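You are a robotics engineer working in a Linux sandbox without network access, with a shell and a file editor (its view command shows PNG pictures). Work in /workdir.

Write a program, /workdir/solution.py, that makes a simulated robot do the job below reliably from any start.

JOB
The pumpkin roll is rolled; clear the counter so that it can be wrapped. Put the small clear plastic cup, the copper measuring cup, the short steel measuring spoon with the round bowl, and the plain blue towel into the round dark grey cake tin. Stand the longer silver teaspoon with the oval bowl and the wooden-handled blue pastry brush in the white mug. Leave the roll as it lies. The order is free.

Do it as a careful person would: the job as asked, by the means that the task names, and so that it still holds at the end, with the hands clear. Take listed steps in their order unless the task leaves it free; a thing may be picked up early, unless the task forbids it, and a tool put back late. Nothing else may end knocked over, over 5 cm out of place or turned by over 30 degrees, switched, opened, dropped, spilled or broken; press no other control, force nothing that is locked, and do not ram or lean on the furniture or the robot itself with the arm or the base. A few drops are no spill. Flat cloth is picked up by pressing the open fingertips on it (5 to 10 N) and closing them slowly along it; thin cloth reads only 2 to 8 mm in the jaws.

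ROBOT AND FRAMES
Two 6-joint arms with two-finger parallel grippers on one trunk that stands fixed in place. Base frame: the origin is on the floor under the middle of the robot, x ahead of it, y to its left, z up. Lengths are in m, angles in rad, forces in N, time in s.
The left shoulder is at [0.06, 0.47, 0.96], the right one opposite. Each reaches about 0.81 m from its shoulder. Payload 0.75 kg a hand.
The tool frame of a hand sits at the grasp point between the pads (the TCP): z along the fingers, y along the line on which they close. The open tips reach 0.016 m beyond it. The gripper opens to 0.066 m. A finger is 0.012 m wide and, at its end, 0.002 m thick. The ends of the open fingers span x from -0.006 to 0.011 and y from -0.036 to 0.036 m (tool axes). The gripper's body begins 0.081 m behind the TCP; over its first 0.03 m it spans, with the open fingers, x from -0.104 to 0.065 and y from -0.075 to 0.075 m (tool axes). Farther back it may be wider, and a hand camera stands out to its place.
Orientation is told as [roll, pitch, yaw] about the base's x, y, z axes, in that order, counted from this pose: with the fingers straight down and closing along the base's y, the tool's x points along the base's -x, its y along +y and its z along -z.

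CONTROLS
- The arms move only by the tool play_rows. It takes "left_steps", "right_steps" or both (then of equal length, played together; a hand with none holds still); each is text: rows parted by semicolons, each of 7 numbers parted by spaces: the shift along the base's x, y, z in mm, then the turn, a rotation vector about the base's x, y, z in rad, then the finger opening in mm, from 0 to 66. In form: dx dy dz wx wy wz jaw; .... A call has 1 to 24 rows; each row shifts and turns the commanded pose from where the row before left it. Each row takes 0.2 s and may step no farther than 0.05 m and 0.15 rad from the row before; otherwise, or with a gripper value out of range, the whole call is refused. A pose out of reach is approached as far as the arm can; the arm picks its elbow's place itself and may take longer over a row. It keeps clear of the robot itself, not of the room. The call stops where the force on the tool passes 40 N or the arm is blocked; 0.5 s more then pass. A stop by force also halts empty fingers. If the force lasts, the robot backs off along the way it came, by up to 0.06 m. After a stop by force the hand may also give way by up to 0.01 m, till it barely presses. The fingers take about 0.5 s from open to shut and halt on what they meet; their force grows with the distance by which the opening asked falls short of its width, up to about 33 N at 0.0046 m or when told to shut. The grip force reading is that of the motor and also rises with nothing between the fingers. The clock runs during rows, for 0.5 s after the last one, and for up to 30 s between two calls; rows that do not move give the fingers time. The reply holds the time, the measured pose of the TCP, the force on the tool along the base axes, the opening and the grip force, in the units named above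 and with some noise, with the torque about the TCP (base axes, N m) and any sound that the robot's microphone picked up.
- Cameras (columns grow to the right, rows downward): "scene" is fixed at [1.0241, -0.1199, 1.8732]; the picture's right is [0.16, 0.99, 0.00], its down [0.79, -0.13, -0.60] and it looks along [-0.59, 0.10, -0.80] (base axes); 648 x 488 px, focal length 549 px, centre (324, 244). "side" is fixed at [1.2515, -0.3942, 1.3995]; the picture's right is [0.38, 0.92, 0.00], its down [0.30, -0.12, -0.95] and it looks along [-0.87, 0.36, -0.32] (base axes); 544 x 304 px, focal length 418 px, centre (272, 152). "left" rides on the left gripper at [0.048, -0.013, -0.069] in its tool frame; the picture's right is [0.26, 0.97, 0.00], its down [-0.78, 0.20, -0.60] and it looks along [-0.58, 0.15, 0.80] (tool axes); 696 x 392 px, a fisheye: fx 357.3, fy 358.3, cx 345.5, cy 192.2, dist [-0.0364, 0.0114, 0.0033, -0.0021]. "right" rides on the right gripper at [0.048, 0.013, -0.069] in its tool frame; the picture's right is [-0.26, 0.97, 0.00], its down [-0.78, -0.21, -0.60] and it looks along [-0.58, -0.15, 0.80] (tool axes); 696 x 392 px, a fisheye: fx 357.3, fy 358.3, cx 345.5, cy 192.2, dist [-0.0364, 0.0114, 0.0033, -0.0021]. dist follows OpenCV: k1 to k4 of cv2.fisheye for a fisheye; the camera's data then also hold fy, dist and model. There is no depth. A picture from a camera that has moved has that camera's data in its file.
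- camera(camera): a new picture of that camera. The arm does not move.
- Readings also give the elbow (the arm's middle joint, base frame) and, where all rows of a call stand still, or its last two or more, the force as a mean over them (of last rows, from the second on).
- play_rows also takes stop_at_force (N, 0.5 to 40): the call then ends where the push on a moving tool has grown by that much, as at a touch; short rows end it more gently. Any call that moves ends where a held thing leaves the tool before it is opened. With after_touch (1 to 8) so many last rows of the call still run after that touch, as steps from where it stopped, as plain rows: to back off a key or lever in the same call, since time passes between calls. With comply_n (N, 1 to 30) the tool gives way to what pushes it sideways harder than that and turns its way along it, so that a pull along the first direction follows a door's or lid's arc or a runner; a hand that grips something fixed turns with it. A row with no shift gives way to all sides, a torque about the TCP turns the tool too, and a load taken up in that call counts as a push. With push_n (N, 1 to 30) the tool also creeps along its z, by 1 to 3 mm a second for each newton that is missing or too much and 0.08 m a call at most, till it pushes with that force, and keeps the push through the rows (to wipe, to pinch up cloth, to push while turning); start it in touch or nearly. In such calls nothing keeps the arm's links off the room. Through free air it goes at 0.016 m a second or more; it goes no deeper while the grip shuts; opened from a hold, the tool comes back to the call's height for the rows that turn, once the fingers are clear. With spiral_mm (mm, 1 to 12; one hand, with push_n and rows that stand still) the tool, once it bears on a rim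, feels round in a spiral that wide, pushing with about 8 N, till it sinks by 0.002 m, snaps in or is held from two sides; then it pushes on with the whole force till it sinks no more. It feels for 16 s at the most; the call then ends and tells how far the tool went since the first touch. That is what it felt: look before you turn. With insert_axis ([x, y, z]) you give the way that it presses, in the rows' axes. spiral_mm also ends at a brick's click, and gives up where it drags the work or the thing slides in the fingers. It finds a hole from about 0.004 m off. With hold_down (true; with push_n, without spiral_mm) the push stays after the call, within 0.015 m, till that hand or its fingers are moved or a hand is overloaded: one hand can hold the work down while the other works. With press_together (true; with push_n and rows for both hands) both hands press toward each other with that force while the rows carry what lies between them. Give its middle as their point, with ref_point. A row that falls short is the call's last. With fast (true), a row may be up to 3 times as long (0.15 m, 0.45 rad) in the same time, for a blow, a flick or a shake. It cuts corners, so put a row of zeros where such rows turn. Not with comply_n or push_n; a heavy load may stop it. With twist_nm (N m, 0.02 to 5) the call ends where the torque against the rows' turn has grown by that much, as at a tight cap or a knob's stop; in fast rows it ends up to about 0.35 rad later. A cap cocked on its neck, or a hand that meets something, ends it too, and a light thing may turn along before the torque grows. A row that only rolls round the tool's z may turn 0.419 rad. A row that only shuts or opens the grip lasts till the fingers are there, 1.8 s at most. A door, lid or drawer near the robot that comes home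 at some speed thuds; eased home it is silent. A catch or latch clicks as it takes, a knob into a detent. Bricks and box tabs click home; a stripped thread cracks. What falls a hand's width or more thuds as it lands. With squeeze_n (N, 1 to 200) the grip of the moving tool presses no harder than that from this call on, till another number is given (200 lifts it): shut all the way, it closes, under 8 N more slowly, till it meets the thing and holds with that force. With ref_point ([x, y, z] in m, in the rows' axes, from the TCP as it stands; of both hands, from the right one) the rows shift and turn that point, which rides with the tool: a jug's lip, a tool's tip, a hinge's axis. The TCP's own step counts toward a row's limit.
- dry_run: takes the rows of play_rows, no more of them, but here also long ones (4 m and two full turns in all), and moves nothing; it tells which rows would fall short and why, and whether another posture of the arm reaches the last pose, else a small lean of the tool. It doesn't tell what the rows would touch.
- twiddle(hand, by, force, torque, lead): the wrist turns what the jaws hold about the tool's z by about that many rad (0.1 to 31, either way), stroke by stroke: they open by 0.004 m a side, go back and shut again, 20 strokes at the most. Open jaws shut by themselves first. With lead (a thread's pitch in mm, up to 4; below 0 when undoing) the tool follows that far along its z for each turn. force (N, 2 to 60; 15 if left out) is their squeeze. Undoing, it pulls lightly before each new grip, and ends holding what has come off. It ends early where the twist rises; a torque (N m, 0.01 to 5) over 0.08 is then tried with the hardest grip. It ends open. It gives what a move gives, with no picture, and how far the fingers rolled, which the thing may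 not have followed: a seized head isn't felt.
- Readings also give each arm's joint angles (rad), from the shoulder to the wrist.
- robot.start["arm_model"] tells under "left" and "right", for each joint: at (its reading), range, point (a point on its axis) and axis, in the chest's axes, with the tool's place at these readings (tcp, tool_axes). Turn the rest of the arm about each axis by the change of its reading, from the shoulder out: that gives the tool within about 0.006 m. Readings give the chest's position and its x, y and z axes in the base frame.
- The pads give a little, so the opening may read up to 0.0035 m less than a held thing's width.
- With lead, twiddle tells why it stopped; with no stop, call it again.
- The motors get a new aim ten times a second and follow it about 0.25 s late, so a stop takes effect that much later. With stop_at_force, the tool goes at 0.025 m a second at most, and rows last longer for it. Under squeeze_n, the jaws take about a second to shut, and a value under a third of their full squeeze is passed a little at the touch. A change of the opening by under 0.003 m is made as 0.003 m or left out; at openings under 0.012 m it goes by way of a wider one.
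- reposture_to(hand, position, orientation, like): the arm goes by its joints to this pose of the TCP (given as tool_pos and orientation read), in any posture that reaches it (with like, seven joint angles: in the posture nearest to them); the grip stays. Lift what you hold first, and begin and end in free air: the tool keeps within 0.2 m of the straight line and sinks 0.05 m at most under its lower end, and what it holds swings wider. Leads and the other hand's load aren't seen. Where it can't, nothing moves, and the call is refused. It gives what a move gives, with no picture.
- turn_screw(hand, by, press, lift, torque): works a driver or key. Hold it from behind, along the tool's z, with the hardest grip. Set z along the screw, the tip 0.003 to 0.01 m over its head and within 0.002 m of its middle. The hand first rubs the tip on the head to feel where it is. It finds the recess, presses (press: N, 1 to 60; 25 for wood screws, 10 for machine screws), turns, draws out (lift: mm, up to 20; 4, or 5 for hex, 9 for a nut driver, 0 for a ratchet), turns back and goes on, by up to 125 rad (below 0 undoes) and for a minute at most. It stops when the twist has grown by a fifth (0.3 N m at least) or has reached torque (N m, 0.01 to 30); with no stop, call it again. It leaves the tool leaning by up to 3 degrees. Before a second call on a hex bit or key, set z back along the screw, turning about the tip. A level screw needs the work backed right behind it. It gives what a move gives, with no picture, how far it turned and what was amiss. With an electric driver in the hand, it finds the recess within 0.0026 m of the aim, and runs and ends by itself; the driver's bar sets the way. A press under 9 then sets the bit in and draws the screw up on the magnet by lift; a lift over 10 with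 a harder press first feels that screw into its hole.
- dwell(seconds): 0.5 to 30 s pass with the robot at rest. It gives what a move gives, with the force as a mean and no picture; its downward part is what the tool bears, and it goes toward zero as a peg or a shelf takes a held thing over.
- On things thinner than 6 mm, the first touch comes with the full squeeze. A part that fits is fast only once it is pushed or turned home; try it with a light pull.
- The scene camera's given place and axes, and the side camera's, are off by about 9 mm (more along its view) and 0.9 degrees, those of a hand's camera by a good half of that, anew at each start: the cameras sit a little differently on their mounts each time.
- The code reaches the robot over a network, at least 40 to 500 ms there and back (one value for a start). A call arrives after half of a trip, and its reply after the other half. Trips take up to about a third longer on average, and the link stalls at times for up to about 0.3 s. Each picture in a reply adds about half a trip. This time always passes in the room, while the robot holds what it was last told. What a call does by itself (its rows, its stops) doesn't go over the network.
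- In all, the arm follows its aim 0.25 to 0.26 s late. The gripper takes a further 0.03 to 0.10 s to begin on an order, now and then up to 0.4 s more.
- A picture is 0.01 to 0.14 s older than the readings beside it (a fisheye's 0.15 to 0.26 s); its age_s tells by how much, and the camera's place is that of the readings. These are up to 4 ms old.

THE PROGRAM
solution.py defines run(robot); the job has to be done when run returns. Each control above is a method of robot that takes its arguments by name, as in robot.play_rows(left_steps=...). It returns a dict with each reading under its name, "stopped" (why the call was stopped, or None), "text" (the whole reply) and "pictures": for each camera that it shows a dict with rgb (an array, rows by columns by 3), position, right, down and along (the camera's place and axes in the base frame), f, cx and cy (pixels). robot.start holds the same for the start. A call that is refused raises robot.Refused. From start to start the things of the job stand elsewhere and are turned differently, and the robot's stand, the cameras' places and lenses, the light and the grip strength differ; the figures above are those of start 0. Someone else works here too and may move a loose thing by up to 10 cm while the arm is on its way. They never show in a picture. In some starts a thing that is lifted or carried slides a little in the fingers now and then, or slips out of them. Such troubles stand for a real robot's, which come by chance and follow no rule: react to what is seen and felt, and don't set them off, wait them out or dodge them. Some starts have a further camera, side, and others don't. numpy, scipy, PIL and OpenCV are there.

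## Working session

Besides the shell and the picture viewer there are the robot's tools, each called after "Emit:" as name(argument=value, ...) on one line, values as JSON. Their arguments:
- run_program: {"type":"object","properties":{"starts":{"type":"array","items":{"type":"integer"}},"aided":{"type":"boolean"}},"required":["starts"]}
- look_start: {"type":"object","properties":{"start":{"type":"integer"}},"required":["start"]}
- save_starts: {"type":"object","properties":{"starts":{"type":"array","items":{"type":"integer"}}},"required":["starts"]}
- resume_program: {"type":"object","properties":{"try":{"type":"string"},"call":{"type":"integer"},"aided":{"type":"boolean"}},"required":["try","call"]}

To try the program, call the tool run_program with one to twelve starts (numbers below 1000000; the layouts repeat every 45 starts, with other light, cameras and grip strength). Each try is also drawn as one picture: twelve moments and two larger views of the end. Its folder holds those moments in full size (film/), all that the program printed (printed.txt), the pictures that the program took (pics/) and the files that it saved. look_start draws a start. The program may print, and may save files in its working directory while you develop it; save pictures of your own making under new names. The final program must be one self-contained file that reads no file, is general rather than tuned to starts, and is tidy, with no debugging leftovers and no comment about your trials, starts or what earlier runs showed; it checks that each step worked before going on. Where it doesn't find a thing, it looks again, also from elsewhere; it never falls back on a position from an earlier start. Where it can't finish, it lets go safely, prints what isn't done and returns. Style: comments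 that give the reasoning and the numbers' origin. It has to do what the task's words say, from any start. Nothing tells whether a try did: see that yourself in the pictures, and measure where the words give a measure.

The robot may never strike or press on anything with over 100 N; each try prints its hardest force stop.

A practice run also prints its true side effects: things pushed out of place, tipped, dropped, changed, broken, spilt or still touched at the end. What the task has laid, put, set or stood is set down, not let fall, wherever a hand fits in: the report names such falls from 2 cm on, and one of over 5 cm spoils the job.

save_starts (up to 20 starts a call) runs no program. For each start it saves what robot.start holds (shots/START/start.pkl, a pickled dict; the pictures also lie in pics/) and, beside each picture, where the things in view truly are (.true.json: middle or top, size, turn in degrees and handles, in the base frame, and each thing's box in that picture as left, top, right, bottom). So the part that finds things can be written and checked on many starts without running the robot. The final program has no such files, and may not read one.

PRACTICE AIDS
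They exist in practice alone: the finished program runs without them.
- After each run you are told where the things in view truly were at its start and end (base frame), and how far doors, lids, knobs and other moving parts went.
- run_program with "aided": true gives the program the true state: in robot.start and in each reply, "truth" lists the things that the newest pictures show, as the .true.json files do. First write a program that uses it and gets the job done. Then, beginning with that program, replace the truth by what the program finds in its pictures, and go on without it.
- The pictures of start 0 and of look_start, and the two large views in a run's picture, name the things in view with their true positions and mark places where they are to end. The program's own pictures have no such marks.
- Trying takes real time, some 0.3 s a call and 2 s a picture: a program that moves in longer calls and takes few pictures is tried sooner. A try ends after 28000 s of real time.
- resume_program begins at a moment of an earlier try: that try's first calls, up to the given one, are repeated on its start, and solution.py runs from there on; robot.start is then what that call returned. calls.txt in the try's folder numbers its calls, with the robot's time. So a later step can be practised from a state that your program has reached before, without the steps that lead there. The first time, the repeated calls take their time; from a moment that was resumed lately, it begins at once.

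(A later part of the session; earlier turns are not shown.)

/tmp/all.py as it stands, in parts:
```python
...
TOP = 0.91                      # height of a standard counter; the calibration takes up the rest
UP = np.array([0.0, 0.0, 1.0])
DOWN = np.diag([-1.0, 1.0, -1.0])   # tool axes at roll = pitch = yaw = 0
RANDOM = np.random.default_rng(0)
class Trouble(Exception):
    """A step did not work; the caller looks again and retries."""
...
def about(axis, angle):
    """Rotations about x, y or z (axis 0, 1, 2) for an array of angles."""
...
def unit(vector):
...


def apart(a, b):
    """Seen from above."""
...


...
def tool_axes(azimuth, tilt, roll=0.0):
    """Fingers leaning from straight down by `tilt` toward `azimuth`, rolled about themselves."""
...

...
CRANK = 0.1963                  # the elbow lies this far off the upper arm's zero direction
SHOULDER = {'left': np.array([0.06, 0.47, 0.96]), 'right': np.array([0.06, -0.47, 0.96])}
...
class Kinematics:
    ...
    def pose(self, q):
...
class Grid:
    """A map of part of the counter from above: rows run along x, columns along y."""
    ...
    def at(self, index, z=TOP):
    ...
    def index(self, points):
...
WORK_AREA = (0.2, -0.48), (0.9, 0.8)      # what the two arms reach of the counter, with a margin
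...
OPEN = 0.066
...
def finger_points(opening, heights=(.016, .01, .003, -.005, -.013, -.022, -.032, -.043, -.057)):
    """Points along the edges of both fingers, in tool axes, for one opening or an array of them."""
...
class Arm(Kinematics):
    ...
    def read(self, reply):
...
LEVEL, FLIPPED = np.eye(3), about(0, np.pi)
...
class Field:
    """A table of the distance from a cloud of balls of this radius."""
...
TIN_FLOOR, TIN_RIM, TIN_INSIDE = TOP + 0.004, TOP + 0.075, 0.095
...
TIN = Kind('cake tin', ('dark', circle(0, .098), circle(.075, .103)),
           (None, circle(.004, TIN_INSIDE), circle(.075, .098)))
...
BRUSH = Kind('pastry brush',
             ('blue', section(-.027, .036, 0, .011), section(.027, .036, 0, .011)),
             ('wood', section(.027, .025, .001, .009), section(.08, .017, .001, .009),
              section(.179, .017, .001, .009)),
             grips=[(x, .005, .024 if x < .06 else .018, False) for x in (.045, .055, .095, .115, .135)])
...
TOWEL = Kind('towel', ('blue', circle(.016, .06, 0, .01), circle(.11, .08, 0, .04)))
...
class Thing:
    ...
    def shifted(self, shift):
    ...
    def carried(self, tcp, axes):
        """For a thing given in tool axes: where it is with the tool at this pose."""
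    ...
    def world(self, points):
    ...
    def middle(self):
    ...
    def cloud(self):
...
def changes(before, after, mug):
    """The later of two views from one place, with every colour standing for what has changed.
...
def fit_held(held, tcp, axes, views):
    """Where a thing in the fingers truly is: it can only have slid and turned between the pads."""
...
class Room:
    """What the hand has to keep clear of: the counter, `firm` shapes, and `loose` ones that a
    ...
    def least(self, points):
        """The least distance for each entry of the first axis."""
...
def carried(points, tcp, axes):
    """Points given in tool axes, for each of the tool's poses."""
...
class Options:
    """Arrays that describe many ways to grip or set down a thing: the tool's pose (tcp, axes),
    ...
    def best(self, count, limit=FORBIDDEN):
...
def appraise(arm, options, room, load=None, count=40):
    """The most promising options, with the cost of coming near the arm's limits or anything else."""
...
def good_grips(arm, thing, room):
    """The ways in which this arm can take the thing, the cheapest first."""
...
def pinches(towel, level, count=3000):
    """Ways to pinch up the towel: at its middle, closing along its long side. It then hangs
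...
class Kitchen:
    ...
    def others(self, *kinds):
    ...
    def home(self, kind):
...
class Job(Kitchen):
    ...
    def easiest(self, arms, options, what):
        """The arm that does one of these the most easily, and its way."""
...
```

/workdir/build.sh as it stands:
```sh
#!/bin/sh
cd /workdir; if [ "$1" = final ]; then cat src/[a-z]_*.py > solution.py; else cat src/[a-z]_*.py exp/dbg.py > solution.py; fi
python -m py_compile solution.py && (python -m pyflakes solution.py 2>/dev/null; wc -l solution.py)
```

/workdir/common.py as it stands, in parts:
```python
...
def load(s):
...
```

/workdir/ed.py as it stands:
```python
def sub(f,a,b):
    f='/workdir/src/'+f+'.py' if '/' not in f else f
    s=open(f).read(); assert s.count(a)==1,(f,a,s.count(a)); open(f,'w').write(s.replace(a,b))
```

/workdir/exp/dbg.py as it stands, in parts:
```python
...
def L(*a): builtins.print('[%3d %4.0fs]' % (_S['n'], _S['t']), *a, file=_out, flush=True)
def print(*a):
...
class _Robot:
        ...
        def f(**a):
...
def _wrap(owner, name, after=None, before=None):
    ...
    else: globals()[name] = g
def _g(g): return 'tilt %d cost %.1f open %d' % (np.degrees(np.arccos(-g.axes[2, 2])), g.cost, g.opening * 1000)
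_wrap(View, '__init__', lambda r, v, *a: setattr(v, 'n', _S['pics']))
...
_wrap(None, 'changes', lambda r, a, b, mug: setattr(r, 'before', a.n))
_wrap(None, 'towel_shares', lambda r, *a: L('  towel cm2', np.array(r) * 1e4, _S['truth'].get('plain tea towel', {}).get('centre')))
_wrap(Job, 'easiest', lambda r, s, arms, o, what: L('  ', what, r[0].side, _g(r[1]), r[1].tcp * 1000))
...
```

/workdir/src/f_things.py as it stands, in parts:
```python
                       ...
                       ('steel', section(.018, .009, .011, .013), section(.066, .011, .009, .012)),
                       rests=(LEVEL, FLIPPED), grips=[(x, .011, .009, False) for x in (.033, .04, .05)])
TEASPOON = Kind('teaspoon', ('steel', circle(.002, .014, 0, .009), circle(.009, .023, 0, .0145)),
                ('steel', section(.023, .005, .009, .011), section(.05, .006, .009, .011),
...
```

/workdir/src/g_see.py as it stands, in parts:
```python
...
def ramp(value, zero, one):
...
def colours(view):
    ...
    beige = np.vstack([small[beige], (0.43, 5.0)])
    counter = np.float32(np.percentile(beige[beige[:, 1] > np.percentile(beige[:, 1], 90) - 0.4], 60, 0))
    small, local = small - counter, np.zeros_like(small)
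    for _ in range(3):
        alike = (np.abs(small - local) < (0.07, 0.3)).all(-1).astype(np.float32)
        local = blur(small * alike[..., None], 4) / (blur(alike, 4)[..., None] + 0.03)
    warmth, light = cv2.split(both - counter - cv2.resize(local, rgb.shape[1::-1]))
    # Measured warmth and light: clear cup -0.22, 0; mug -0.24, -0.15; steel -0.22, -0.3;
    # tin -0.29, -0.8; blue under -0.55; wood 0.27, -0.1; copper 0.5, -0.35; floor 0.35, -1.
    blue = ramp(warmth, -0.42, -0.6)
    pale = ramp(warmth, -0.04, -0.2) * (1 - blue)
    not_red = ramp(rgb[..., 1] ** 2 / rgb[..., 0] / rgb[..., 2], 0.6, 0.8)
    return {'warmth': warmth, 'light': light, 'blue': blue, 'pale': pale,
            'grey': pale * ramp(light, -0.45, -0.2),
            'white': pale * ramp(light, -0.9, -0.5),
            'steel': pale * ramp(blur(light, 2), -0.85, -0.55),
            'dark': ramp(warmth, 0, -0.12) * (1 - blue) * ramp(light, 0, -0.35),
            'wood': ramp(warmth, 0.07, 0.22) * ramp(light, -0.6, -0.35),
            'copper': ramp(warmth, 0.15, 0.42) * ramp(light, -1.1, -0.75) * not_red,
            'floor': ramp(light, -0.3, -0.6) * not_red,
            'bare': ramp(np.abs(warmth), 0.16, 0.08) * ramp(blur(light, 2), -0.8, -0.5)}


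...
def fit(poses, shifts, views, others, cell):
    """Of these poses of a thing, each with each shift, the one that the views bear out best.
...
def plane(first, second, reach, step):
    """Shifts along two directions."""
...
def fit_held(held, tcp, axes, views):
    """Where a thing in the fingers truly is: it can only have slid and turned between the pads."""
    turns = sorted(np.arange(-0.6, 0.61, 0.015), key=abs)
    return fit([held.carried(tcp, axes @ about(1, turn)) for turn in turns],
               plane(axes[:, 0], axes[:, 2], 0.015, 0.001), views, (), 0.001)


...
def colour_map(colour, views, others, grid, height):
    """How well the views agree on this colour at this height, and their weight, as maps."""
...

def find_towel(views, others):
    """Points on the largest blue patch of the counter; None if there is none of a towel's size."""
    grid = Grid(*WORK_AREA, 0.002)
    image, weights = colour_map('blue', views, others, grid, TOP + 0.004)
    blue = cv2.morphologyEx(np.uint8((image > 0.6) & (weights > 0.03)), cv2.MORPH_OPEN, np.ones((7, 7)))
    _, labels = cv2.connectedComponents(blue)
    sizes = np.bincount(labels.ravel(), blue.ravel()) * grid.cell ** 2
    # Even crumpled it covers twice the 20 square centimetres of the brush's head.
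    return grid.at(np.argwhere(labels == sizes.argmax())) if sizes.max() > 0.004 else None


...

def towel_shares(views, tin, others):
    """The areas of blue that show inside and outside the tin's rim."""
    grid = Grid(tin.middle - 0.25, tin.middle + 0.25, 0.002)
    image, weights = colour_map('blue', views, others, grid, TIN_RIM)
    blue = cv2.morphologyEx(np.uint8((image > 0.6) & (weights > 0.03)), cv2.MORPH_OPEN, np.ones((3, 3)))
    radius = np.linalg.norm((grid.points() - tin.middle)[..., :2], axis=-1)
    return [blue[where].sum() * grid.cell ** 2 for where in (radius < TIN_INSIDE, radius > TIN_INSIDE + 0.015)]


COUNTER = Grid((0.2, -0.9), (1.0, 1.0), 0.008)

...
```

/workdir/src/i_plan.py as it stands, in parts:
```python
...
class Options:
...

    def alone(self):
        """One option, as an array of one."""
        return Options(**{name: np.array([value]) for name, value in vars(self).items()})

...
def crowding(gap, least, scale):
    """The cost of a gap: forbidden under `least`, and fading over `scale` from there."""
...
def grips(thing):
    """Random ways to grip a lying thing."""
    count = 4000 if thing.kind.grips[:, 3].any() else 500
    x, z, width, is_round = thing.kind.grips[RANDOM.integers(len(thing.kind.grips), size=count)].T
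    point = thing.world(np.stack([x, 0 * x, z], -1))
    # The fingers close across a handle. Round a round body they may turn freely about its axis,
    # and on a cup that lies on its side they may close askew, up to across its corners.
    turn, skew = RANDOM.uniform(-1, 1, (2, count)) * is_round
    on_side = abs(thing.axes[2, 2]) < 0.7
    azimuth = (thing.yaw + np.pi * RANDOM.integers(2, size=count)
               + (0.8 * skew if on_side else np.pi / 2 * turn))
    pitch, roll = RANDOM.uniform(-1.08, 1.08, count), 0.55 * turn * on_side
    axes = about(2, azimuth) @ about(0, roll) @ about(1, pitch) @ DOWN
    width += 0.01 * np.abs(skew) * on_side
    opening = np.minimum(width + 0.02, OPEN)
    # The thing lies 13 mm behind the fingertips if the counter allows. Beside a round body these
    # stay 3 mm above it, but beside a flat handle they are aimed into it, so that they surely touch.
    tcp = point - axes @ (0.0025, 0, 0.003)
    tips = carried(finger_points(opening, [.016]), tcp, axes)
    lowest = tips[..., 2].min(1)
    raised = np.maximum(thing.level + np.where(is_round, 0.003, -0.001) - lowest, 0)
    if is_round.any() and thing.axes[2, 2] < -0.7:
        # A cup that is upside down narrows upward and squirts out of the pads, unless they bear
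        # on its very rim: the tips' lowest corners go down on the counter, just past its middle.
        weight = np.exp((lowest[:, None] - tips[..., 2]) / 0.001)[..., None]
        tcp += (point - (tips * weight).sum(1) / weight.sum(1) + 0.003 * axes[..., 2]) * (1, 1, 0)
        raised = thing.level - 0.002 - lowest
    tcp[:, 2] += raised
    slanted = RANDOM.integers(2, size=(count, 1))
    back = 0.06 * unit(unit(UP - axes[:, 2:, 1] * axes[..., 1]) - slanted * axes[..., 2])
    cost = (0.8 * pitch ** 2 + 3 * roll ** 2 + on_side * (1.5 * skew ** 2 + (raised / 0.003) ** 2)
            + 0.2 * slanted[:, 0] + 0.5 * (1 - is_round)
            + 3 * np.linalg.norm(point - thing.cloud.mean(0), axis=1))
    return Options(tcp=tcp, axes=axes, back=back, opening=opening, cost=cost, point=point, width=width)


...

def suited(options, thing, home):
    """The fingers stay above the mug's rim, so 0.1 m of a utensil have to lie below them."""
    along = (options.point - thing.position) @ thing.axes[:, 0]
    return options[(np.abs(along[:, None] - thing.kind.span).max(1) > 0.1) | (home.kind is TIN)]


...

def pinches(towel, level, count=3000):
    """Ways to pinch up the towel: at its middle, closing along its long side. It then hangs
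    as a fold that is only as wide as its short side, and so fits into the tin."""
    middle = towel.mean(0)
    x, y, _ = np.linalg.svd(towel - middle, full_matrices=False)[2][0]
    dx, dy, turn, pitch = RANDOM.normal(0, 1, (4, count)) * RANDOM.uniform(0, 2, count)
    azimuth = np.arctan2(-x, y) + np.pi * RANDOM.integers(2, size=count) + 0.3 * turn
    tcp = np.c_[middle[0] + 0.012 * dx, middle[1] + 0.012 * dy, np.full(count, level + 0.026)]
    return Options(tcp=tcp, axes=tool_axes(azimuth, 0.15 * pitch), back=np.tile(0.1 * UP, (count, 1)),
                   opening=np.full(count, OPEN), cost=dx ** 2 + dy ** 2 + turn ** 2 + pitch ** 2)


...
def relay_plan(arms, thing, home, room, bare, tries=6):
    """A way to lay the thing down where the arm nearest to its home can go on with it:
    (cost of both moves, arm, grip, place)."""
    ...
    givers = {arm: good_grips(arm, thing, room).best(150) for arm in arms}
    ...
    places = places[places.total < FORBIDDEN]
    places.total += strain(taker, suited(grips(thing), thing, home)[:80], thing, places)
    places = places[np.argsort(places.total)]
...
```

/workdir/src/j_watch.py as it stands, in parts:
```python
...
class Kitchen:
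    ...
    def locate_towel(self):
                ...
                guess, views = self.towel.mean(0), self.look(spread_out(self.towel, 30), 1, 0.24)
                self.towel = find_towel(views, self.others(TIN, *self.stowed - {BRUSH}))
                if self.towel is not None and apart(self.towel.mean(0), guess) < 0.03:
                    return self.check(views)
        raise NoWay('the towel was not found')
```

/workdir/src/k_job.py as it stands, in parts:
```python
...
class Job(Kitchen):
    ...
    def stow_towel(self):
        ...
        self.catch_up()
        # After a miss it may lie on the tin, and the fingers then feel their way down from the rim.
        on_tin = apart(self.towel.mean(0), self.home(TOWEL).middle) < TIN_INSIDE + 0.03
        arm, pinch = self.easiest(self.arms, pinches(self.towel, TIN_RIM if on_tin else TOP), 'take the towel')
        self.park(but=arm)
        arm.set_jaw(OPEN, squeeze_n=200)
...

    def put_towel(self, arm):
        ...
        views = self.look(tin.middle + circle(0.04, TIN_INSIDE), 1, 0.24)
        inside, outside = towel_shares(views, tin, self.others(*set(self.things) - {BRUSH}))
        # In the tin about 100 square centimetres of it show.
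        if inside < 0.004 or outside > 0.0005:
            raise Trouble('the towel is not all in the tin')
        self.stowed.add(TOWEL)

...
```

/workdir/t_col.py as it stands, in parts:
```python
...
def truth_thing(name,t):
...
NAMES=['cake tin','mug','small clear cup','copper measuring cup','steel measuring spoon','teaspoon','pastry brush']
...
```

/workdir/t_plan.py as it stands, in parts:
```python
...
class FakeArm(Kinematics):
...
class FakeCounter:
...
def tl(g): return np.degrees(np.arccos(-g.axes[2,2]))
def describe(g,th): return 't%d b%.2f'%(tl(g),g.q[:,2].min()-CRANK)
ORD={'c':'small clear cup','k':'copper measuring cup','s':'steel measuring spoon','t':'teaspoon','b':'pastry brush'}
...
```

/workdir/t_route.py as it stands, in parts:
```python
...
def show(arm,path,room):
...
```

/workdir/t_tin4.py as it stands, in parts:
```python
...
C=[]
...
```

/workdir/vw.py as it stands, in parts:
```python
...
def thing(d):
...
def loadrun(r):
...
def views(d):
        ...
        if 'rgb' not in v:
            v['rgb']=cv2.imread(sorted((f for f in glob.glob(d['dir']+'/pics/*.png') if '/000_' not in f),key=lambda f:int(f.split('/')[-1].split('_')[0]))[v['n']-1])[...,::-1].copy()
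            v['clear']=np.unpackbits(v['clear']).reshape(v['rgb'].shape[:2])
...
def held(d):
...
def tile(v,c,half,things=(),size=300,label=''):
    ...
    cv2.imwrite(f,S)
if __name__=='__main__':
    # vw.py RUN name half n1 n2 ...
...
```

```bash
cd /workdir && python - <<'EOF'
from ed import sub
sub('g_see',"""    # tin -0.29, -0.8; blue under -0.55; wood 0.27, -0.1; copper 0.5, -0.35; floor 0.35, -1.
""","""    # tin -0.29, -0.8; brush under -0.55; towel -1, -0.3; wood 0.27, -0.1; copper 0.5, -0.35;
    # floor 0.35, -1; the robot's grey trunk -0.5 to -0.3.
""")
sub('g_see',"""'blue': blue, 'pale': pale,
""","""'blue': blue, 'pale': pale,
            'cloth': ramp(warmth, -0.55, -0.75),
""")
sub('g_see','''def find_towel(views, others):
    """Points on the largest blue patch of the counter; None if there is none of a towel's size."""
    grid = Grid(*WORK_AREA, 0.002)
    image, weights = colour_map('blue', views, others, grid, TOP + 0.004)
    blue = cv2.morphologyEx(np.uint8((image > 0.6) & (weights > 0.03)), cv2.MORPH_OPEN, np.ones((7, 7)))
    _, labels = cv2.connectedComponents(blue)
    sizes = np.bincount(labels.ravel(), blue.ravel()) * grid.cell ** 2
    # Even crumpled it covers twice the 20 square centimetres of the brush's head.
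    return grid.at(np.argwhere(labels == sizes.argmax())) if sizes.max() > 0.004 else None
''','''def find_towel(views, others, height=TOP):
    """Points on the largest blue patch at this height, one for each 4 square millimetres; None if
    it is too small. Even crumpled the towel covers twice the 20 cm2 of the brush's head."""
    grid = Grid(*WORK_AREA, 0.002)
    image, weights = colour_map('cloth', views, others, grid, height + 0.004)
    blue = cv2.morphologyEx(np.uint8((image > 0.45) & (weights > 0.03)), cv2.MORPH_OPEN, np.ones((5, 5)))
    _, labels = cv2.connectedComponents(blue)
    sizes = np.bincount(labels.ravel(), blue.ravel()) * grid.cell ** 2
    return grid.at(np.argwhere(labels == sizes.argmax()), height) if sizes.max() > 0.004 else None
''')
sub('g_see',"colour_map('blue', views, others, grid, TOP + 0.004)\n    cells","colour_map('cloth', views, others, grid, TOP + 0.004)\n    cells")
s=open('src/g_see.py').read(); i=s.index('def towel_shares'); j=s.index('COUNTER = Grid'); open('src/g_see.py','w').write(s[:i]+s[j:])
sub('k_job',"""        inside, outside = towel_shares(views, tin, self.others(*set(self.things) - {BRUSH}))
        # In the tin about 100 square centimetres of it show.
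        if inside < 0.004 or outside > 0.0005:
            raise Trouble('the towel is not all in the tin')
""","""        self.towel = find_towel(views, self.others(*set(self.things) - {BRUSH}), TIN_RIM)
        # Seen at the rim's height, no more than 5 square centimetres may lie beyond the rim.
        if self.towel is None or (apart(self.towel, tin.middle) > TIN_INSIDE + 0.015).sum() > 125:
            raise Trouble('the towel is not all in the tin')
""")
sub('j_watch',"""                self.towel = find_towel(views, self.others(TIN, *self.stowed - {BRUSH}))
                if self.towel is not None and apart(self.towel.mean(0), guess) < 0.03:
""","""                on_tin = apart(guess, self.home(TOWEL).middle) < TIN_INSIDE + 0.03      # after a miss
                self.towel = find_towel(views, self.others(TIN, *self.stowed - {BRUSH}), TIN_RIM if on_tin else TOP)
                if self.towel is not None and apart(self.towel.mean(0), guess) < (0.08 if on_tin else 0.03):
""")
sub('k_job',"""        # After a miss it may lie on the tin, and the fingers then feel their way down from the rim.
        on_tin = apart(self.towel.mean(0), self.home(TOWEL).middle) < TIN_INSIDE + 0.03
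        arm, pinch = self.easiest(self.arms, pinches(self.towel, TIN_RIM if on_tin else TOP), 'take the towel')
""","""        on_tin = self.towel[0, 2] > TOP     # the fingers then feel their way down from the rim
        arm, pinch = self.easiest(self.arms, pinches(self.towel), 'take the towel')
""")
sub('i_plan',"def pinches(towel, level, count=3000):","def pinches(towel, count=3000):")
sub('i_plan',"tcp = np.c_[middle[0] + 0.012 * dx, middle[1] + 0.012 * dy, np.full(count, level + 0.026)]","tcp = middle + np.c_[0.012 * dx, 0.012 * dy, np.full(count, 0.026)]")
sub('g_see','''    """Where a thing in the fingers truly is: it can only have slid and turned between the pads."""
    turns = sorted(np.arange(-0.6, 0.61, 0.015), key=abs)
    return fit([held.carried(tcp, axes @ about(1, turn)) for turn in turns],
               plane(axes[:, 0], axes[:, 2], 0.015, 0.001), views, (), 0.001)
''','''    """Where a utensil in the fingers truly is: it can only have slid and turned between the pads.
    It may also have been taken far off the meant place, if it was moved at the last moment."""
    poses = [held.carried(tcp, axes @ about(1, turn)) for turn in sorted(np.arange(-0.6, 0.61, 0.015), key=abs)]
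    near = fit(poses, plane(axes[:, 0], axes[:, 2], 0.015, 0.001), views, (), 0.001)
    far = fit(poses[:9], plane(poses[0].axes[:, 0], poses[0].axes[:, 2] / 10, 0.09, 0.003), views, (), 0.002)
    return far if far.score > near.score + 0.1 else near
''')
sub('/workdir/exp/dbg.py',"_wrap(None, 'towel_shares', lambda r, *a: L('  towel cm2', np.array(r) * 1e4, _S['truth'].get('plain tea towel', {}).get('centre')))","_wrap(None, 'find_towel', lambda r, *a: L('  towel', None if r is None else (r.mean(0) * 1000, len(r) * .04), _S['truth'].get('plain tea towel', {}).get('centre')))")
EOF
cat > t_tw.py <<'EOF'
from vw import *
for r in '017_start2 017_start6 017_start7 017_start9 018_start10 018_start19 018_start29 019_start15 019_start34 019_start35 019_start36'.split():
    D=loadrun(r); S=[d for d in D if d['tag']=='survey'][0]; T=[thing(t) for t in S['things'].values()]; V=views(S); tw=find_towel(V,T)
    o='%s survey %d cm2 off %d'%(r[4:],len(tw)*.04,1000*apart(tw.mean(0),np.array(S['truth']['plain tea towel']['centre'])))
    for d in D:
        if d['tag']=='look' and len(d['stowed'])==5 and apart(np.array(d['truth']['plain tea towel']['centre']),thing(d['things']['cake tin']).middle)<.05:
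            tin=thing(d['things']['cake tin']); t=find_towel(views(d),[thing(d['things']['pastry brush'])],TIN_RIM)
            o+=' | %s'%('None' if t is None else '%d out %d max %d'%(len(t)*.04,(apart(t,tin.middle)>.11).sum(),1000*apart(t,tin.middle).max()))
    for d in D:
        if d['tag']=='held':
            a=[a for a in d['arms'].values() if a['held']][0]; h=thing(a['held']); tcp,axes=a['pose']
    print(o,flush=True)
EOF
python t_tw.py
```

```text
start2 survey 311 cm2 off 3 | 103 out 0 max 93
start6 survey 318 cm2 off 5 | 85 out 0 max 102
start7 survey 309 cm2 off 2 | 81 out 0 max 102
start9 survey 286 cm2 off 5 | 59 out 0 max 99
start10 survey 314 cm2 off 2 | 115 out 0 max 91
start19 survey 311 cm2 off 3 | 125 out 0 max 101
start29 survey 309 cm2 off 3 | 114 out 0 max 100
start15 survey 321 cm2 off 3 | 87 out 0 max 102
start34 survey 240 cm2 off 18 | 94 out 0 max 103
start35 survey 307 cm2 off 2 | 98 out 0 max 102
start36 survey 309 cm2 off 6 | 85 out 0 max 98 | 69 out 0 max 102 | 81 out 0 max 107 | 92 out 0 max 107 | 120 out 0 max 107 | 85 out 0 max 102 | 89 out 0 max 103 | 45 out 0 max 98 | 47 out 0 max 80 | 100 out 0 max 104 | 85 out 0 max 83 | 70 out 0 max 101 | 74 out 0 max 89
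```

```bash
cd /workdir && cat > t_hd.py <<'EOF'
from vw import *
import time
def pic(d,n): return cv2.imread(sorted((f for f in glob.glob(d['dir']+'/pics/*.png') if '/000_' not in f),key=lambda f:int(f.split('/')[-1].split('_')[0]))[n-1])[...,::-1].copy()
def chviews(d):
    out=[]
    for v in views(d):
        b=copy.copy(v); b.rgb=pic(d,v.before); out.append(changes(b,v,thing(d['things']['mug'])))
    return out
if __name__=='__main__':
  for r in '017_start2 017_start6 017_start7 017_start9 018_start10 018_start19 018_start29 019_start15 019_start34 019_start35 019_start36'.split():
    for d in loadrun(r):
        if d['tag']=='held':
            a=[a for a in d['arms'].values() if a['held']][0]; h=thing(a['held']); tcp,axes=a['pose']; V=chviews(d); f=thing(d['fit']); o='%s %s %d'%(r[4:],h.kind.name[:4],len(V)); t0=time.time()
            for s in 0,.03,-.04,.07:
                g=fit_held(h.shifted(h.axes[:,0]*s),tcp,axes,V); o+=' | %.2f/%.1f err %d'%(g.score,g.seen,1000*np.linalg.norm(g.cloud-f.cloud,axis=1).max())
            print(o,'%.1fs'%((time.time()-t0)/4),flush=True)
EOF
python t_hd.py
```

```text
start2 teas 2 | 0.43/0.9 err 0 | 0.34/0.8 err 9 | 0.25/1.1 err 25 | 0.46/0.6 err 2 0.3s
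start2 past 2 | 0.55/0.9 err 0 | 0.54/0.8 err 8 | 0.45/0.9 err 21 | 0.38/0.8 err 62 0.5s
start6 teas 1 | 0.31/0.4 err 0 | 0.27/0.4 err 4 | 0.19/0.5 err 13 | 0.26/0.4 err 2 0.1s
start6 teas 1 | 0.30/0.4 err 0 | 0.23/0.4 err 6 | 0.26/0.5 err 3 | 0.29/0.3 err 4 0.1s
start6 past 1 | 0.39/0.3 err 0 | 0.30/0.3 err 13 | 0.30/0.3 err 25 | 0.30/0.4 err 11 0.2s
start7 teas 2 | 0.39/0.9 err 0 | 0.26/0.9 err 18 | 0.34/0.9 err 3 | 0.28/1.0 err 2 0.2s
start7 past 2 | 0.40/0.6 err 0 | 0.34/0.6 err 9 | 0.39/0.5 err 10 | 0.32/0.6 err 5 0.4s
start7 past 2 | 0.39/0.6 err 0 | 0.29/0.6 err 16 | 0.31/0.6 err 23 | 0.31/0.6 err 6 0.4s
start9 past 1 | 0.33/0.4 err 0 | 0.29/0.4 err 12 | 0.30/0.3 err 22 | 0.26/0.5 err 3 0.2s
start10 teas 2 | 0.39/1.0 err 0 | 0.28/0.9 err 12 | 0.35/1.1 err 1 | 0.38/0.8 err 4 0.2s
start10 past 1 | 0.42/0.3 err 0 | 0.32/0.3 err 15 | 0.33/0.3 err 13 | 0.29/0.4 err 2 0.2s
start19 teas 1 | 0.35/0.2 err 0 | 0.22/0.3 err 33 | 0.57/0.0 err 27 | 0.12/0.4 err 60 0.1s
start19 teas 1 | 0.30/0.2 err 0 | 0.20/0.3 err 24 | 0.32/0.1 err 8 | 0.13/0.4 err 50 0.1s
start19 past 1 | 0.29/0.2 err 0 | 0.25/0.3 err 22 | 0.33/0.2 err 38 | 0.19/0.5 err 41 0.2s
start19 past 1 | 0.33/0.2 err 0 | 0.24/0.3 err 23 | 0.37/0.2 err 46 | 0.19/0.4 err 65 0.2s
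start29 teas 1 | 0.34/0.3 err 0 | 0.38/0.3 err 6 | 0.33/0.3 err 45 | 0.60/0.1 err 6 0.1s
start29 teas 1 | 0.36/0.3 err 0 | 0.34/0.3 err 13 | 0.32/0.3 err 26 | 0.36/0.1 err 29 0.1s
start29 teas 1 | 0.30/0.4 err 0 | 0.24/0.3 err 38 | 0.25/0.4 err 14 | 0.32/0.3 err 5 0.1s
start29 teas 1 | 0.36/0.3 err 0 | 0.39/0.3 err 10 | 0.26/0.4 err 31 | 0.32/0.3 err 50 0.1s
start29 past 1 | 0.42/0.4 err 0 | 0.38/0.3 err 12 | 0.31/0.4 err 22 | 0.28/0.3 err 50 0.3s
start15 teas 1 | 0.23/0.4 err 0 | 0.20/0.4 err 19 | 0.19/0.1 err 65 | 0.08/0.4 err 55 0.1s
start15 past 1 | 0.41/0.3 err 0 | 0.34/0.4 err 12 | 0.39/0.2 err 21 | 0.31/0.4 err 4 0.2s
start34 teas 2 | 0.30/1.0 err 0 | 0.26/0.9 err 6 | 0.16/1.3 err 29 | 0.31/0.9 err 10 0.2s
start34 teas 2 | 0.31/1.2 err 0 | 0.27/1.0 err 8 | 0.25/1.3 err 2 | 0.30/0.9 err 2 0.2s
start34 past 2 | 0.42/0.8 err 0 | 0.39/0.9 err 12 | 0.46/0.6 err 19 | 0.27/1.0 err 49 0.4s
start35 teas 2 | 0.43/0.9 err 0 | 0.39/0.8 err 10 | 0.29/1.2 err 21 | 0.64/0.5 err 2 0.2s
start35 past 2 | 0.48/1.0 err 0 | 0.47/0.8 err 8 | 0.34/1.0 err 26 | 0.33/0.9 err 46 0.4s
start36 teas 2 | 0.41/0.7 err 0 | 0.34/0.5 err 9 | 0.27/1.1 err 2 | 0.52/0.4 err 3 0.3s
start36 past 2 | 0.47/0.9 err 0 | 0.41/0.8 err 16 | 0.37/0.9 err 23 | 0.27/0.9 err 52 0.6s
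```

```bash
cd /workdir && cat > t_drag.py <<'EOF'
from t_plan import *
def holds_for_drag(arm, thing, count=4000):
    outward=np.arctan2(*(thing.middle-SHOULDER[arm.side])[1::-1])
    turn,tilt,roll,height=RANDOM.uniform((-.5,.7,-.5,.3),(.5,1.35,.5,.85),(count,4)).T
    axes=tool_axes(outward+turn,tilt,roll+np.pi*RANDOM.integers(2,size=count))
    top=thing.cloud[:,2].max()
    tcp=np.c_[np.tile(thing.middle[:2],(count,1)),TOP+height*(top-TOP)]-0.012*axes[...,2]
    return Options(tcp=tcp,axes=axes,back=np.tile(.04*UP,(count,1)),opening=np.full(count,OPEN),cost=3*roll**2+2*height,height=height,roll=roll,turn=turn)
arms=[FakeArm('left'),FakeArm('right')]
for s in 22,21:
    d,T=load(s); W={n:truth_thing(n,T[n]) for n in NAMES}; C=FakeCounter(T)
    for gone in [],['small clear cup'],['copper measuring cup']:
      for n in 'small clear cup','copper measuring cup':
        if n in gone: continue
        room=Room([t for k,t in W.items() if k!=n and k not in gone]+[Field(C.cloud,.008)])
        for arm in arms:
            o=appraise(arm,holds_for_drag(arm,W[n]),room).best(1,np.inf)
            g=good_grips(arm,W[n],room)
            print(s,n,'gone',gone,arm.side,'grip',len(g) and '%.1f'%g.cost[0],'drag',len(o) and '%.1f %s h%.2f roll %.2f turn %.2f'%(o.cost[0],describe(o[0],None),o.height[0],o.roll[0],o.turn[0]))
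EOF
python t_drag.py
```

```text
22 small clear cup gone [] left grip 9.3 drag 3.7 t47 b0.62 h0.50 roll -0.24 turn 0.07
22 small clear cup gone [] right grip 0 drag 0
22 copper measuring cup gone [] left grip 0 drag 6.0 t59 b0.48 h0.85 roll -0.42 turn -0.18
22 copper measuring cup gone [] right grip 0 drag 61.5 t66 b0.37 h0.82 roll 0.40 turn 0.10
22 copper measuring cup gone ['small clear cup'] left grip 0 drag 4.3 t57 b0.47 h0.42 roll -0.21 turn -0.08
22 copper measuring cup gone ['small clear cup'] right grip 0 drag 7.9 t65 b0.36 h0.61 roll -0.42 turn -0.07
22 small clear cup gone ['copper measuring cup'] left grip 15.2 drag 57.2 t52 b0.74 h0.47 roll -0.26 turn 0.24
22 small clear cup gone ['copper measuring cup'] right grip 0 drag 0
21 small clear cup gone [] left grip 0 drag 127.2 t67 b0.34 h0.60 roll -0.11 turn 0.18
21 small clear cup gone [] right grip 0 drag 0
21 copper measuring cup gone [] left grip 0 drag 0
21 copper measuring cup gone [] right grip 0 drag 0
21 copper measuring cup gone ['small clear cup'] left grip 0 drag 0
21 copper measuring cup gone ['small clear cup'] right grip 0 drag 0
21 small clear cup gone ['copper measuring cup'] left grip 0 drag 123.3 t73 b0.37 h0.83 roll -0.15 turn 0.29
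21 small clear cup gone ['copper measuring cup'] right grip 0 drag 0
```

```bash
cd /workdir && python - <<'EOF'
from ed import sub
sub('i_plan',"""    on_side = abs(thing.axes[2, 2]) < 0.7
""","""    on_side, upside_down = abs(thing.axes[2, 2]) < 0.7, is_round.any() and thing.axes[2, 2] < -0.7
""")
sub('i_plan',"""0.55 * turn * on_side
""","""0.55 * turn * on_side + 0.3 * skew * upside_down
""")
sub('i_plan',"""    tips = carried(finger_points(opening, [.016]), tcp, axes)
    lowest = tips[..., 2].min(1)
    raised = np.maximum(thing.level + np.where(is_round, 0.003, -0.001) - lowest, 0)
    if is_round.any() and thing.axes[2, 2] < -0.7:
        # A cup that is upside down narrows upward and squirts out of the pads, unless they bear
        # on its very rim: the tips' lowest corners go down on the counter, just past its middle.
        weight = np.exp((lowest[:, None] - tips[..., 2]) / 0.001)[..., None]
        tcp += (point - (tips * weight).sum(1) / weight.sum(1) + 0.003 * axes[..., 2]) * (1, 1, 0)
        raised = thing.level - 0.002 - lowest
""","""    lowest = carried(finger_points(width if upside_down else opening, [.016]), tcp, axes)[..., 2].min(1)
    raised = np.maximum(thing.level + np.where(is_round, 0.003, -0.001) - lowest, 0)
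    if upside_down:
        # Such a cup narrows upward and squirts out of the pads, unless one at least bears on its
        # very rim: the tips' lowest corners go down on the counter, just past its middle.
        tips = carried(finger_points(0, [.016]), tcp, axes)
        weight = np.exp((tips[..., 2].min(1, keepdims=True) - tips[..., 2]) / 0.001)[..., None]
        tcp += (point - (tips * weight).sum(1) / weight.sum(1) + 0.003 * axes[..., 2]) * (1, 1, 0)
        raised = thing.level - 0.002 - lowest
""")
sub('i_plan',"cost = (0.8 * pitch ** 2 + 3 * roll ** 2 + on_side","cost = (0.8 * pitch ** 2 + (3 if on_side else 30) * roll ** 2 + on_side")
sub('/workdir/t_plan.py',"'t%d b%.2f'%(tl(g),g.q[:,2].min()-CRANK)","'t%d r%d b%.2f'%(tl(g),np.degrees(np.arcsin(g.axes[2,1])),g.q[:,2].min()-CRANK)")
sub('/workdir/exp/dbg.py',"'tilt %d cost %.1f open %d' % (np.degrees(np.arccos(-g.axes[2, 2])),","'tilt %d roll %d cost %.1f open %d' % (np.degrees(np.arccos(-g.axes[2, 2])), np.degrees(np.arcsin(g.axes[2, 1])),")
EOF
TH=10 python t_plan.py cks 22 22 22 6 29 0 1 & TH=10 python t_plan.py cks 22 22 15 19 2 4; wait
```

```text
22 | c 13.2 l t52 r17 b0.70 REL 21.9 | k 14.0 l t57 r10 b0.53 REL 17.8 | s inf  REL inf 15s
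22 | c 13.2 l t52 r17 b0.70 REL 21.9 | k 14.0 l t57 r10 b0.53 REL 17.8 | s inf  REL inf 15s
22 | c 16.6 l t45 r22 b0.51 REL 16.7 | k 14.8 l t57 r16 b0.45 REL 20.5 | s inf  REL inf 14s
22 | c 16.6 l t45 r22 b0.51 REL 16.7 | k 14.8 l t57 r16 b0.45 REL 20.5 | s inf  REL inf 17s
22 | c 14.2 l t49 r19 b0.65 REL 19.5 | k 10.6 l t56 r5 b0.50 REL 17.1 | s inf  REL inf 16s
15 | c 8.7 l t43 r7 b0.48 | k 10.3 l t55 r0 b0.42 REL 8.0 r t38 r6 b0.72>l t38 r6 b0.83 | s 8.6 l t24 r0 b0.54 24s
19 | c 9.4 l t45 r13 b0.57 | k 8.8 l t53 r2 b0.46 | s 12.2 l t19 r0 b0.35 REL 6.8 r t33 r0 b0.73>l t26 r0 b0.62 12s
 2 | c 7.8 l t43 r5 b0.59 | k 7.5 l t48 r4 b0.51 | s 8.5 l t17 r0 b0.43 3s
 4 | c 3.7 l t12 r7 b0.66 | k 4.1 l t27 r0 b0.71 | s 4.0 l t4 r0 b0.98 8s
 6 | c 18.0 l t41 r22 b0.52 REL 13.9 l t43 r13 b0.49>l t36 r4 b1.01 | k 10.4 l t53 r3 b0.47 REL 9.0 r t41 r0 b0.53>l t10 r3 b0.64 | s 9.5 l t24 r0 b0.45 35s
29 | c 14.3 l t40 r12 b0.33 REL 13.6 | k 10.6 l t54 r12 b0.49 REL 9.1 r t48 r-4 b0.65>l t9 r0 b0.59 | s 9.2 l t24 r0 b0.46 29s
 0 | c 6.1 l t26 r6 b0.57 | k 4.7 l t45 r2 b0.69 | s 4.1 l t8 r0 b0.64 3s
 1 | c 6.4 l t25 r4 b0.47 | k 4.9 l t39 r2 b0.65 | s 4.7 l t3 r0 b0.54 4s
```

```bash
cd /workdir && python - <<'EOF'
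from ed import sub
sub('f_things',"""grips=[(x, .011, .009, False) for x in (.033, .04, .05)])""","""
                       grips=[(0, .012, .036, True)] * 3 + [(x, .011, .009, False) for x in (.033, .04, .05)])""")
sub('f_things',"rests=(LEVEL, FLIPPED), \n","rests=(LEVEL, FLIPPED),\n")
sub('i_plan',"is_round.any() and thing.axes[2, 2] < -0.7","is_round * (thing.axes[2, 2] < -0.7)")
sub('i_plan',"""    lowest = carried(finger_points(width if upside_down else opening, [.016]), tcp, axes)[..., 2].min(1)
    raised = np.maximum(thing.level + np.where(is_round, 0.003, -0.001) - lowest, 0)
    if upside_down:
        # Such a cup narrows upward and squirts out of the pads, unless one at least bears on its
        # very rim: the tips' lowest corners go down on the counter, just past its middle.
        tips = carried(finger_points(0, [.016]), tcp, axes)
        weight = np.exp((tips[..., 2].min(1, keepdims=True) - tips[..., 2]) / 0.001)[..., None]
        tcp += (point - (tips * weight).sum(1) / weight.sum(1) + 0.003 * axes[..., 2]) * (1, 1, 0)
        raised = thing.level - 0.002 - lowest
    tcp[:, 2] += raised
""","""    lowest = carried(finger_points(np.where(upside_down, width, opening), [.016]), tcp, axes)[..., 2].min(1)
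    raised = np.maximum(thing.level + np.where(is_round, 0.003, -0.001) - lowest, 0)
    # A cup that is upside down narrows upward and squirts out of the pads, unless one at least
    # bears on its very rim: the tips' lowest corners go down on the counter, just past its middle.
    tips = carried(finger_points(0, [.016]), tcp, axes)
    weight = np.exp((tips[..., 2].min(1, keepdims=True) - tips[..., 2]) / 0.001)[..., None]
    corner = (tips * weight).sum(1) / weight.sum(1) - 0.003 * axes[..., 2]
    tcp += np.where(upside_down[:, None], np.c_[(point - corner)[:, :2], thing.level - 0.002 - lowest],
                    raised[:, None] * UP)
""")
sub('i_plan',"0.2 * slanted[:, 0] + 0.5 * (1 - is_round)\n            + 3 *","0.2 * slanted[:, 0] + 3 *")
sub('/workdir/t_plan.py',"'t%d r%d b%.2f'%(tl(g),","'w%d t%d r%d b%.2f'%(g.width*1000,tl(g),")
EOF
sed -n '/^def grips/,/^def good/p' src/i_plan.py; TH=10 python t_plan.py cks 22 6 29 0 1 & TH=10 python t_plan.py cks 21 15 19 2 4; wait
```

```text
def grips(thing):
    """Random ways to grip a lying thing."""
    count = 4000 if thing.kind.grips[:, 3].any() else 500
    x, z, width, is_round = thing.kind.grips[RANDOM.integers(len(thing.kind.grips), size=count)].T
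    point = thing.world(np.stack([x, 0 * x, z], -1))
    # The fingers close across a handle. Round a round body they may turn freely about its axis,
    # and on a cup that lies on its side they may close askew, up to across its corners.
    turn, skew = RANDOM.uniform(-1, 1, (2, count)) * is_round
    on_side, upside_down = abs(thing.axes[2, 2]) < 0.7, is_round * (thing.axes[2, 2] < -0.7)
    azimuth = (thing.yaw + np.pi * RANDOM.integers(2, size=count)
               + (0.8 * skew if on_side else np.pi / 2 * turn))
    pitch, roll = RANDOM.uniform(-1.08, 1.08, count), 0.55 * turn * on_side + 0.3 * skew * upside_down
    axes = about(2, azimuth) @ about(0, roll) @ about(1, pitch) @ DOWN
    width += 0.01 * np.abs(skew) * on_side
    opening = np.minimum(width + 0.02, OPEN)
    # The thing lies 13 mm behind the fingertips if the counter allows. Beside a round body these
    # stay 3 mm above it, but beside a flat handle they are aimed into it, so that they surely touch.
    tcp = point - axes @ (0.0025, 0, 0.003)
    lowest = carried(finger_points(np.where(upside_down, width, opening), [.016]), tcp, axes)[..., 2].min(1)
    raised = np.maximum(thing.level + np.where(is_round, 0.003, -0.001) - lowest, 0)
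    # A cup that is upside down narrows upward and squirts out of the pads, unless one at least
    # bears on its very rim: the tips' lowest corners go down on the counter, just past its middle.
    tips = carried(finger_points(0, [.016]), tcp, axes)
    weight = np.exp((tips[..., 2].min(1, keepdims=True) - tips[..., 2]) / 0.001)[..., None]
    corner = (tips * weight).sum(1) / weight.sum(1) - 0.003 * axes[..., 2]
    tcp += np.where(upside_down[:, None], np.c_[(point - corner)[:, :2], thing.level - 0.002 - lowest],
                    raised[:, None] * UP)
    slanted = RANDOM.integers(2, size=(count, 1))
    back = 0.06 * unit(unit(UP - axes[:, 2:, 1] * axes[..., 1]) - slanted * axes[..., 2])
    cost = (0.8 * pitch ** 2 + (3 if on_side else 30) * roll ** 2 + on_side * (1.5 * skew ** 2 + (raised / 0.003) ** 2)
            + 0.2 * slanted[:, 0] + 3 * np.linalg.norm(point - thing.cloud.mean(0), axis=1))
    return Options(tcp=tcp, axes=axes, back=back, opening=opening, cost=cost, point=point, width=width)


def good_grips(arm, thing, room):
21 | c inf  REL inf | k inf  REL inf | s inf  REL 6.1 r w36 t47 r0 b0.51>l w36 t39 r0 b0.57 10s
22 | c 13.2 l w53 t52 r17 b0.70 REL 21.9 | k 14.0 l w54 t57 r10 b0.53 REL 17.8 | s 7.9 l w36 t26 r0 b0.51 18s
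 6 | c 12.1 l w53 t50 r16 b0.73 REL 13.5 | k 9.1 l w54 t52 r6 b0.44 | s 5.0 l w36 t24 r0 b0.53 12s
29 | c 17.5 l w53 t50 r23 b0.73 REL 12.6 l w53 t44 r6 b0.50>l w48 t25 r6 b0.83 | k 10.0 l w54 t52 r5 b0.44 | s 5.8 l w36 t29 r0 b0.70 12s
15 | c 10.5 l w53 t44 r3 b0.52 REL 7.2 r w46 t37 r-5 b0.53>l w48 t18 r6 b0.81 | k 10.5 l w54 t51 r9 b0.41 REL 9.0 r w54 t37 r5 b0.74>l w54 t28 r1 b0.92 | s 6.5 l w36 t24 r0 b0.49 36s
 0 | c 5.9 l w53 t31 r3 b0.63 | k 5.1 l w54 t44 r-3 b0.66 | s 3.8 l w9 t6 r0 b0.61 6s
 1 | c 6.6 l w50 t29 r8 b0.68 | k 5.1 l w54 t42 r4 b0.75 | s 3.5 l w9 t6 r0 b0.61 4s
19 | c 14.7 l w53 t40 r19 b0.44 REL 7.1 r w45 t31 r-5 b0.43>l w44 t38 r3 b0.78 | k 10.8 l w54 t55 r1 b0.55 REL 7.4 r w54 t29 r-3 b0.75>l w54 t33 r0 b0.71 | s 5.2 l w36 t32 r0 b0.63 30s
 2 | c 8.2 l w53 t44 r11 b0.71 | k 7.1 l w54 t50 r2 b0.59 | s 5.2 l w36 t23 r0 b0.69 3s
 4 | c 3.8 l w48 t12 r-7 b0.69 | k 4.1 l w54 t29 r3 b0.79 | s 2.9 l w9 t2 r0 b0.99 9s
```

```bash
cd /workdir && python - <<'EOF'
from ed import sub
s=open('src/i_plan.py').read(); i=s.index('def grips('); j=s.index('def suited(')
s=s[:i]+'''def grips(thing, choices):
    """Ways to grip a lying thing, one for each row of six choices between -1 and 1."""
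    place, side, slanted, pitch, turn, skew = np.clip(choices, -1, 0.999).T
    x, z, width, is_round = thing.kind.grips[np.int_((place + 1) / 2 * len(thing.kind.grips))].T
    point = thing.world(np.stack([x, 0 * x, z], -1))
    # The fingers close across a handle. Round a round body they may turn freely about its axis,
    # and on a cup that lies on its side they may close askew, up to across its corners.
    pitch, turn, skew = 1.08 * pitch, turn * is_round, skew * is_round
    on_side, upside_down = abs(thing.axes[2, 2]) < 0.7, is_round * (thing.axes[2, 2] < -0.7)
    azimuth = thing.yaw + np.pi * (side > 0) + (0.8 * skew if on_side else np.pi / 2 * turn)
    roll = 0.55 * turn if on_side else 0.3 * skew * upside_down
    axes = about(2, azimuth) @ about(0, roll) @ about(1, pitch) @ DOWN
    width += 0.01 * np.abs(skew) * on_side
    opening = np.minimum(width + 0.02, OPEN)
    # The thing lies 13 mm behind the fingertips if the counter allows. Beside a round body these
    # stay 3 mm above it, but beside a flat handle they are aimed into it, so that they surely touch.
    tcp = point - axes @ (0.0025, 0, 0.003)
    lowest = carried(finger_points(np.where(upside_down, width, opening), [.016]), tcp, axes)[..., 2].min(1)
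    raised = np.maximum(thing.level + np.where(is_round, 0.003, -0.001) - lowest, 0)
    # A cup that is upside down narrows upward and squirts out of the pads, unless one at least
    # bears on its very rim: the tips' lowest corners go down on the counter, just past its middle.
    tips = carried(finger_points(0, [.016]), tcp, axes)
    weight = np.exp((tips[..., 2].min(1, keepdims=True) - tips[..., 2]) / 0.001)[..., None]
    corner = (tips * weight).sum(1) / weight.sum(1) - 0.003 * axes[..., 2]
    tcp += np.where(upside_down[:, None], np.c_[(point - corner)[:, :2], thing.level - 0.002 - lowest],
                    raised[:, None] * UP)
    back = 0.06 * unit(unit(UP - axes[:, 2:, 1] * axes[..., 1]) - (slanted[:, None] > 0) * axes[..., 2])
    cost = 0.8 * pitch ** 2 + 0.2 * (slanted > 0) + 3 * np.linalg.norm(point - thing.cloud.mean(0), axis=1)
    cost += 3 * roll ** 2 + 1.5 * skew ** 2 + (raised / 0.003) ** 2 if on_side else 30 * roll ** 2
    return Options(tcp=tcp, axes=axes, back=back, opening=opening, cost=cost, point=point, width=width,
                   choices=choices)


def good_grips(arm, thing, room):
    """The ways in which this arm can take the thing, the cheapest first: random ones, and more
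    of them near the best of these."""
    def appraised(choices, count):
        options = appraise(arm, grips(thing, choices), room, count=count)
        # The open fingers must not come down on the thing itself.
        fingers = carried(finger_points(options.opening)[:, None], *arm.pose(options.q[:, :3]))
        options.cost += crowding(Room([thing]).least(fingers), 0.003, 0.002)
        return options.best(count, np.inf)

    options = appraised(RANDOM.uniform(-1, 1, (4000 if thing.kind.grips[:, 3].any() else 500, 6)), 300)
    if len(options) and options.cost[0] > 3:
        options += appraised(RANDOM.choice(options.choices[:10], 1000) + RANDOM.normal(0, 0.07, (1000, 6)), 40)
    return options.best(len(options))


'''+s[j:]
open('src/i_plan.py','w').write(s)
sub('i_plan',"""    def alone(self):
""","""    def __add__(self, other):
        return Options(**{name: np.concatenate([array, vars(other)[name]]) for name, array in vars(self).items()})

    def alone(self):
""")
sub('i_plan',"suited(grips(thing), thing, home)[:80]","suited(grips(thing, RANDOM.uniform(-1, 1, (300, 6))), thing, home)[:80]")
EOF
TH=10 python t_plan.py cks 22 6 29 0 1 & TH=10 python t_plan.py cks 21 15 19 2 4; wait;  TH=10 python t_plan.py tb 22 6 29 0 1 & TH=10 python t_plan.py tb 21 15 19 2 4; wait
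```

```text
21 | c inf  REL inf | k inf  REL inf | s inf  REL 6.3 r w36 t46 r0 b0.50>l w36 t44 r0 b0.74 7s
22 | c 8.7 l w53 t48 r8 b0.55 | k 11.2 l w54 t55 r5 b0.47 REL 15.9 | s 6.7 l w36 t26 r0 b0.55 9s
15 | c 8.6 l w53 t46 r12 b0.60 | k 8.5 l w54 t53 r3 b0.48 | s 7.5 l w36 t24 r0 b0.49 4s
 6 | c 9.1 l w53 t44 r8 b0.52 | k 9.2 l w54 t54 r3 b0.54 | s 5.6 l w36 t26 r0 b0.59 3s
29 | c 8.1 l w53 t47 r10 b0.64 | k 8.8 l w54 t55 r6 b0.56 | s 6.3 l w36 t24 r0 b0.50 3s
19 | c 8.3 l w53 t49 r11 b0.68 | k 9.0 l w54 t53 r4 b0.51 | s 6.4 l w36 t25 r0 b0.52 4s
 2 | c 7.7 l w53 t39 r9 b0.50 | k 6.8 l w54 t47 r3 b0.53 | s 5.0 l w36 t24 r0 b0.61 2s
 0 | c 5.8 l w50 t26 r5 b0.54 | k 5.7 l w54 t45 r-2 b0.80 | s 3.5 l w9 t6 r0 b0.61 4s
 1 | c 5.7 l w53 t32 r4 b0.67 | k 5.0 l w54 t39 r1 b0.69 | s 3.6 l w9 t5 r0 b0.59 3s
 4 | c 4.0 l w48 t11 r-7 b0.69 | k 4.1 l w54 t29 r0 b0.78 | s 3.1 l w9 t2 r0 b1.00 5s
21 mug 0.73 -0.20 | t 2.3 r w7 t32 r0 b0.74 | b 8.9 r w24 t23 r0 b0.72 1s
22 mug 0.64 -0.20 | t inf  REL 4.5 l w7 t41 r0 b1.13>r w7 t33 r0 b0.77 | b 8.4 r w24 t30 r0 b0.82 3s
15 mug 0.58 -0.20 | t 1.9 r w7 t7 r0 b0.88 | b 6.7 r w24 t18 r0 b1.42 2s
19 mug 0.53 -0.25 | t 2.1 r w7 t3 r0 b0.58 | b 6.9 r w24 t41 r0 b1.34 2s
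 6 mug 0.65 -0.20 | t inf  REL 5.7 r w7 t31 r0 b0.65>r w7 t14 r0 b0.68 | b 7.6 r w24 t1 r0 b0.79 9s
 2 mug 0.63 -0.07 | t inf  REL 5.4 l w7 t32 r0 b0.94>r w7 t40 r0 b0.63 | b 12.0 r w24 t34 r0 b0.61 REL 14.0 7s
 4 mug 0.58 -0.08 | t 3.5 l w7 t11 r0 b0.89 | b 11.2 l w18 t28 r0 b1.17 REL 12.0 6s
29 mug 0.64 -0.22 | t 11.2 r w7 t13 r0 b0.31 REL 7.6 r w7 t23 r0 b0.82>r w7 t6 r0 b0.53 | b 7.3 r w24 t28 r0 b1.20 9s
 0 mug 0.63 -0.03 | t 6.2 l w7 t3 r0 b0.40 | b 8.5 r w24 t34 r0 b0.74 2s
 1 mug 0.59 -0.16 | t inf  REL 3.6 l w7 t3 r0 b0.71>r w7 t35 r0 b0.71 | b 9.8 r w24 t19 r0 b0.43 5s
```

```bash
cd /workdir && ./build.sh
```

```text
2156 solution.py
```

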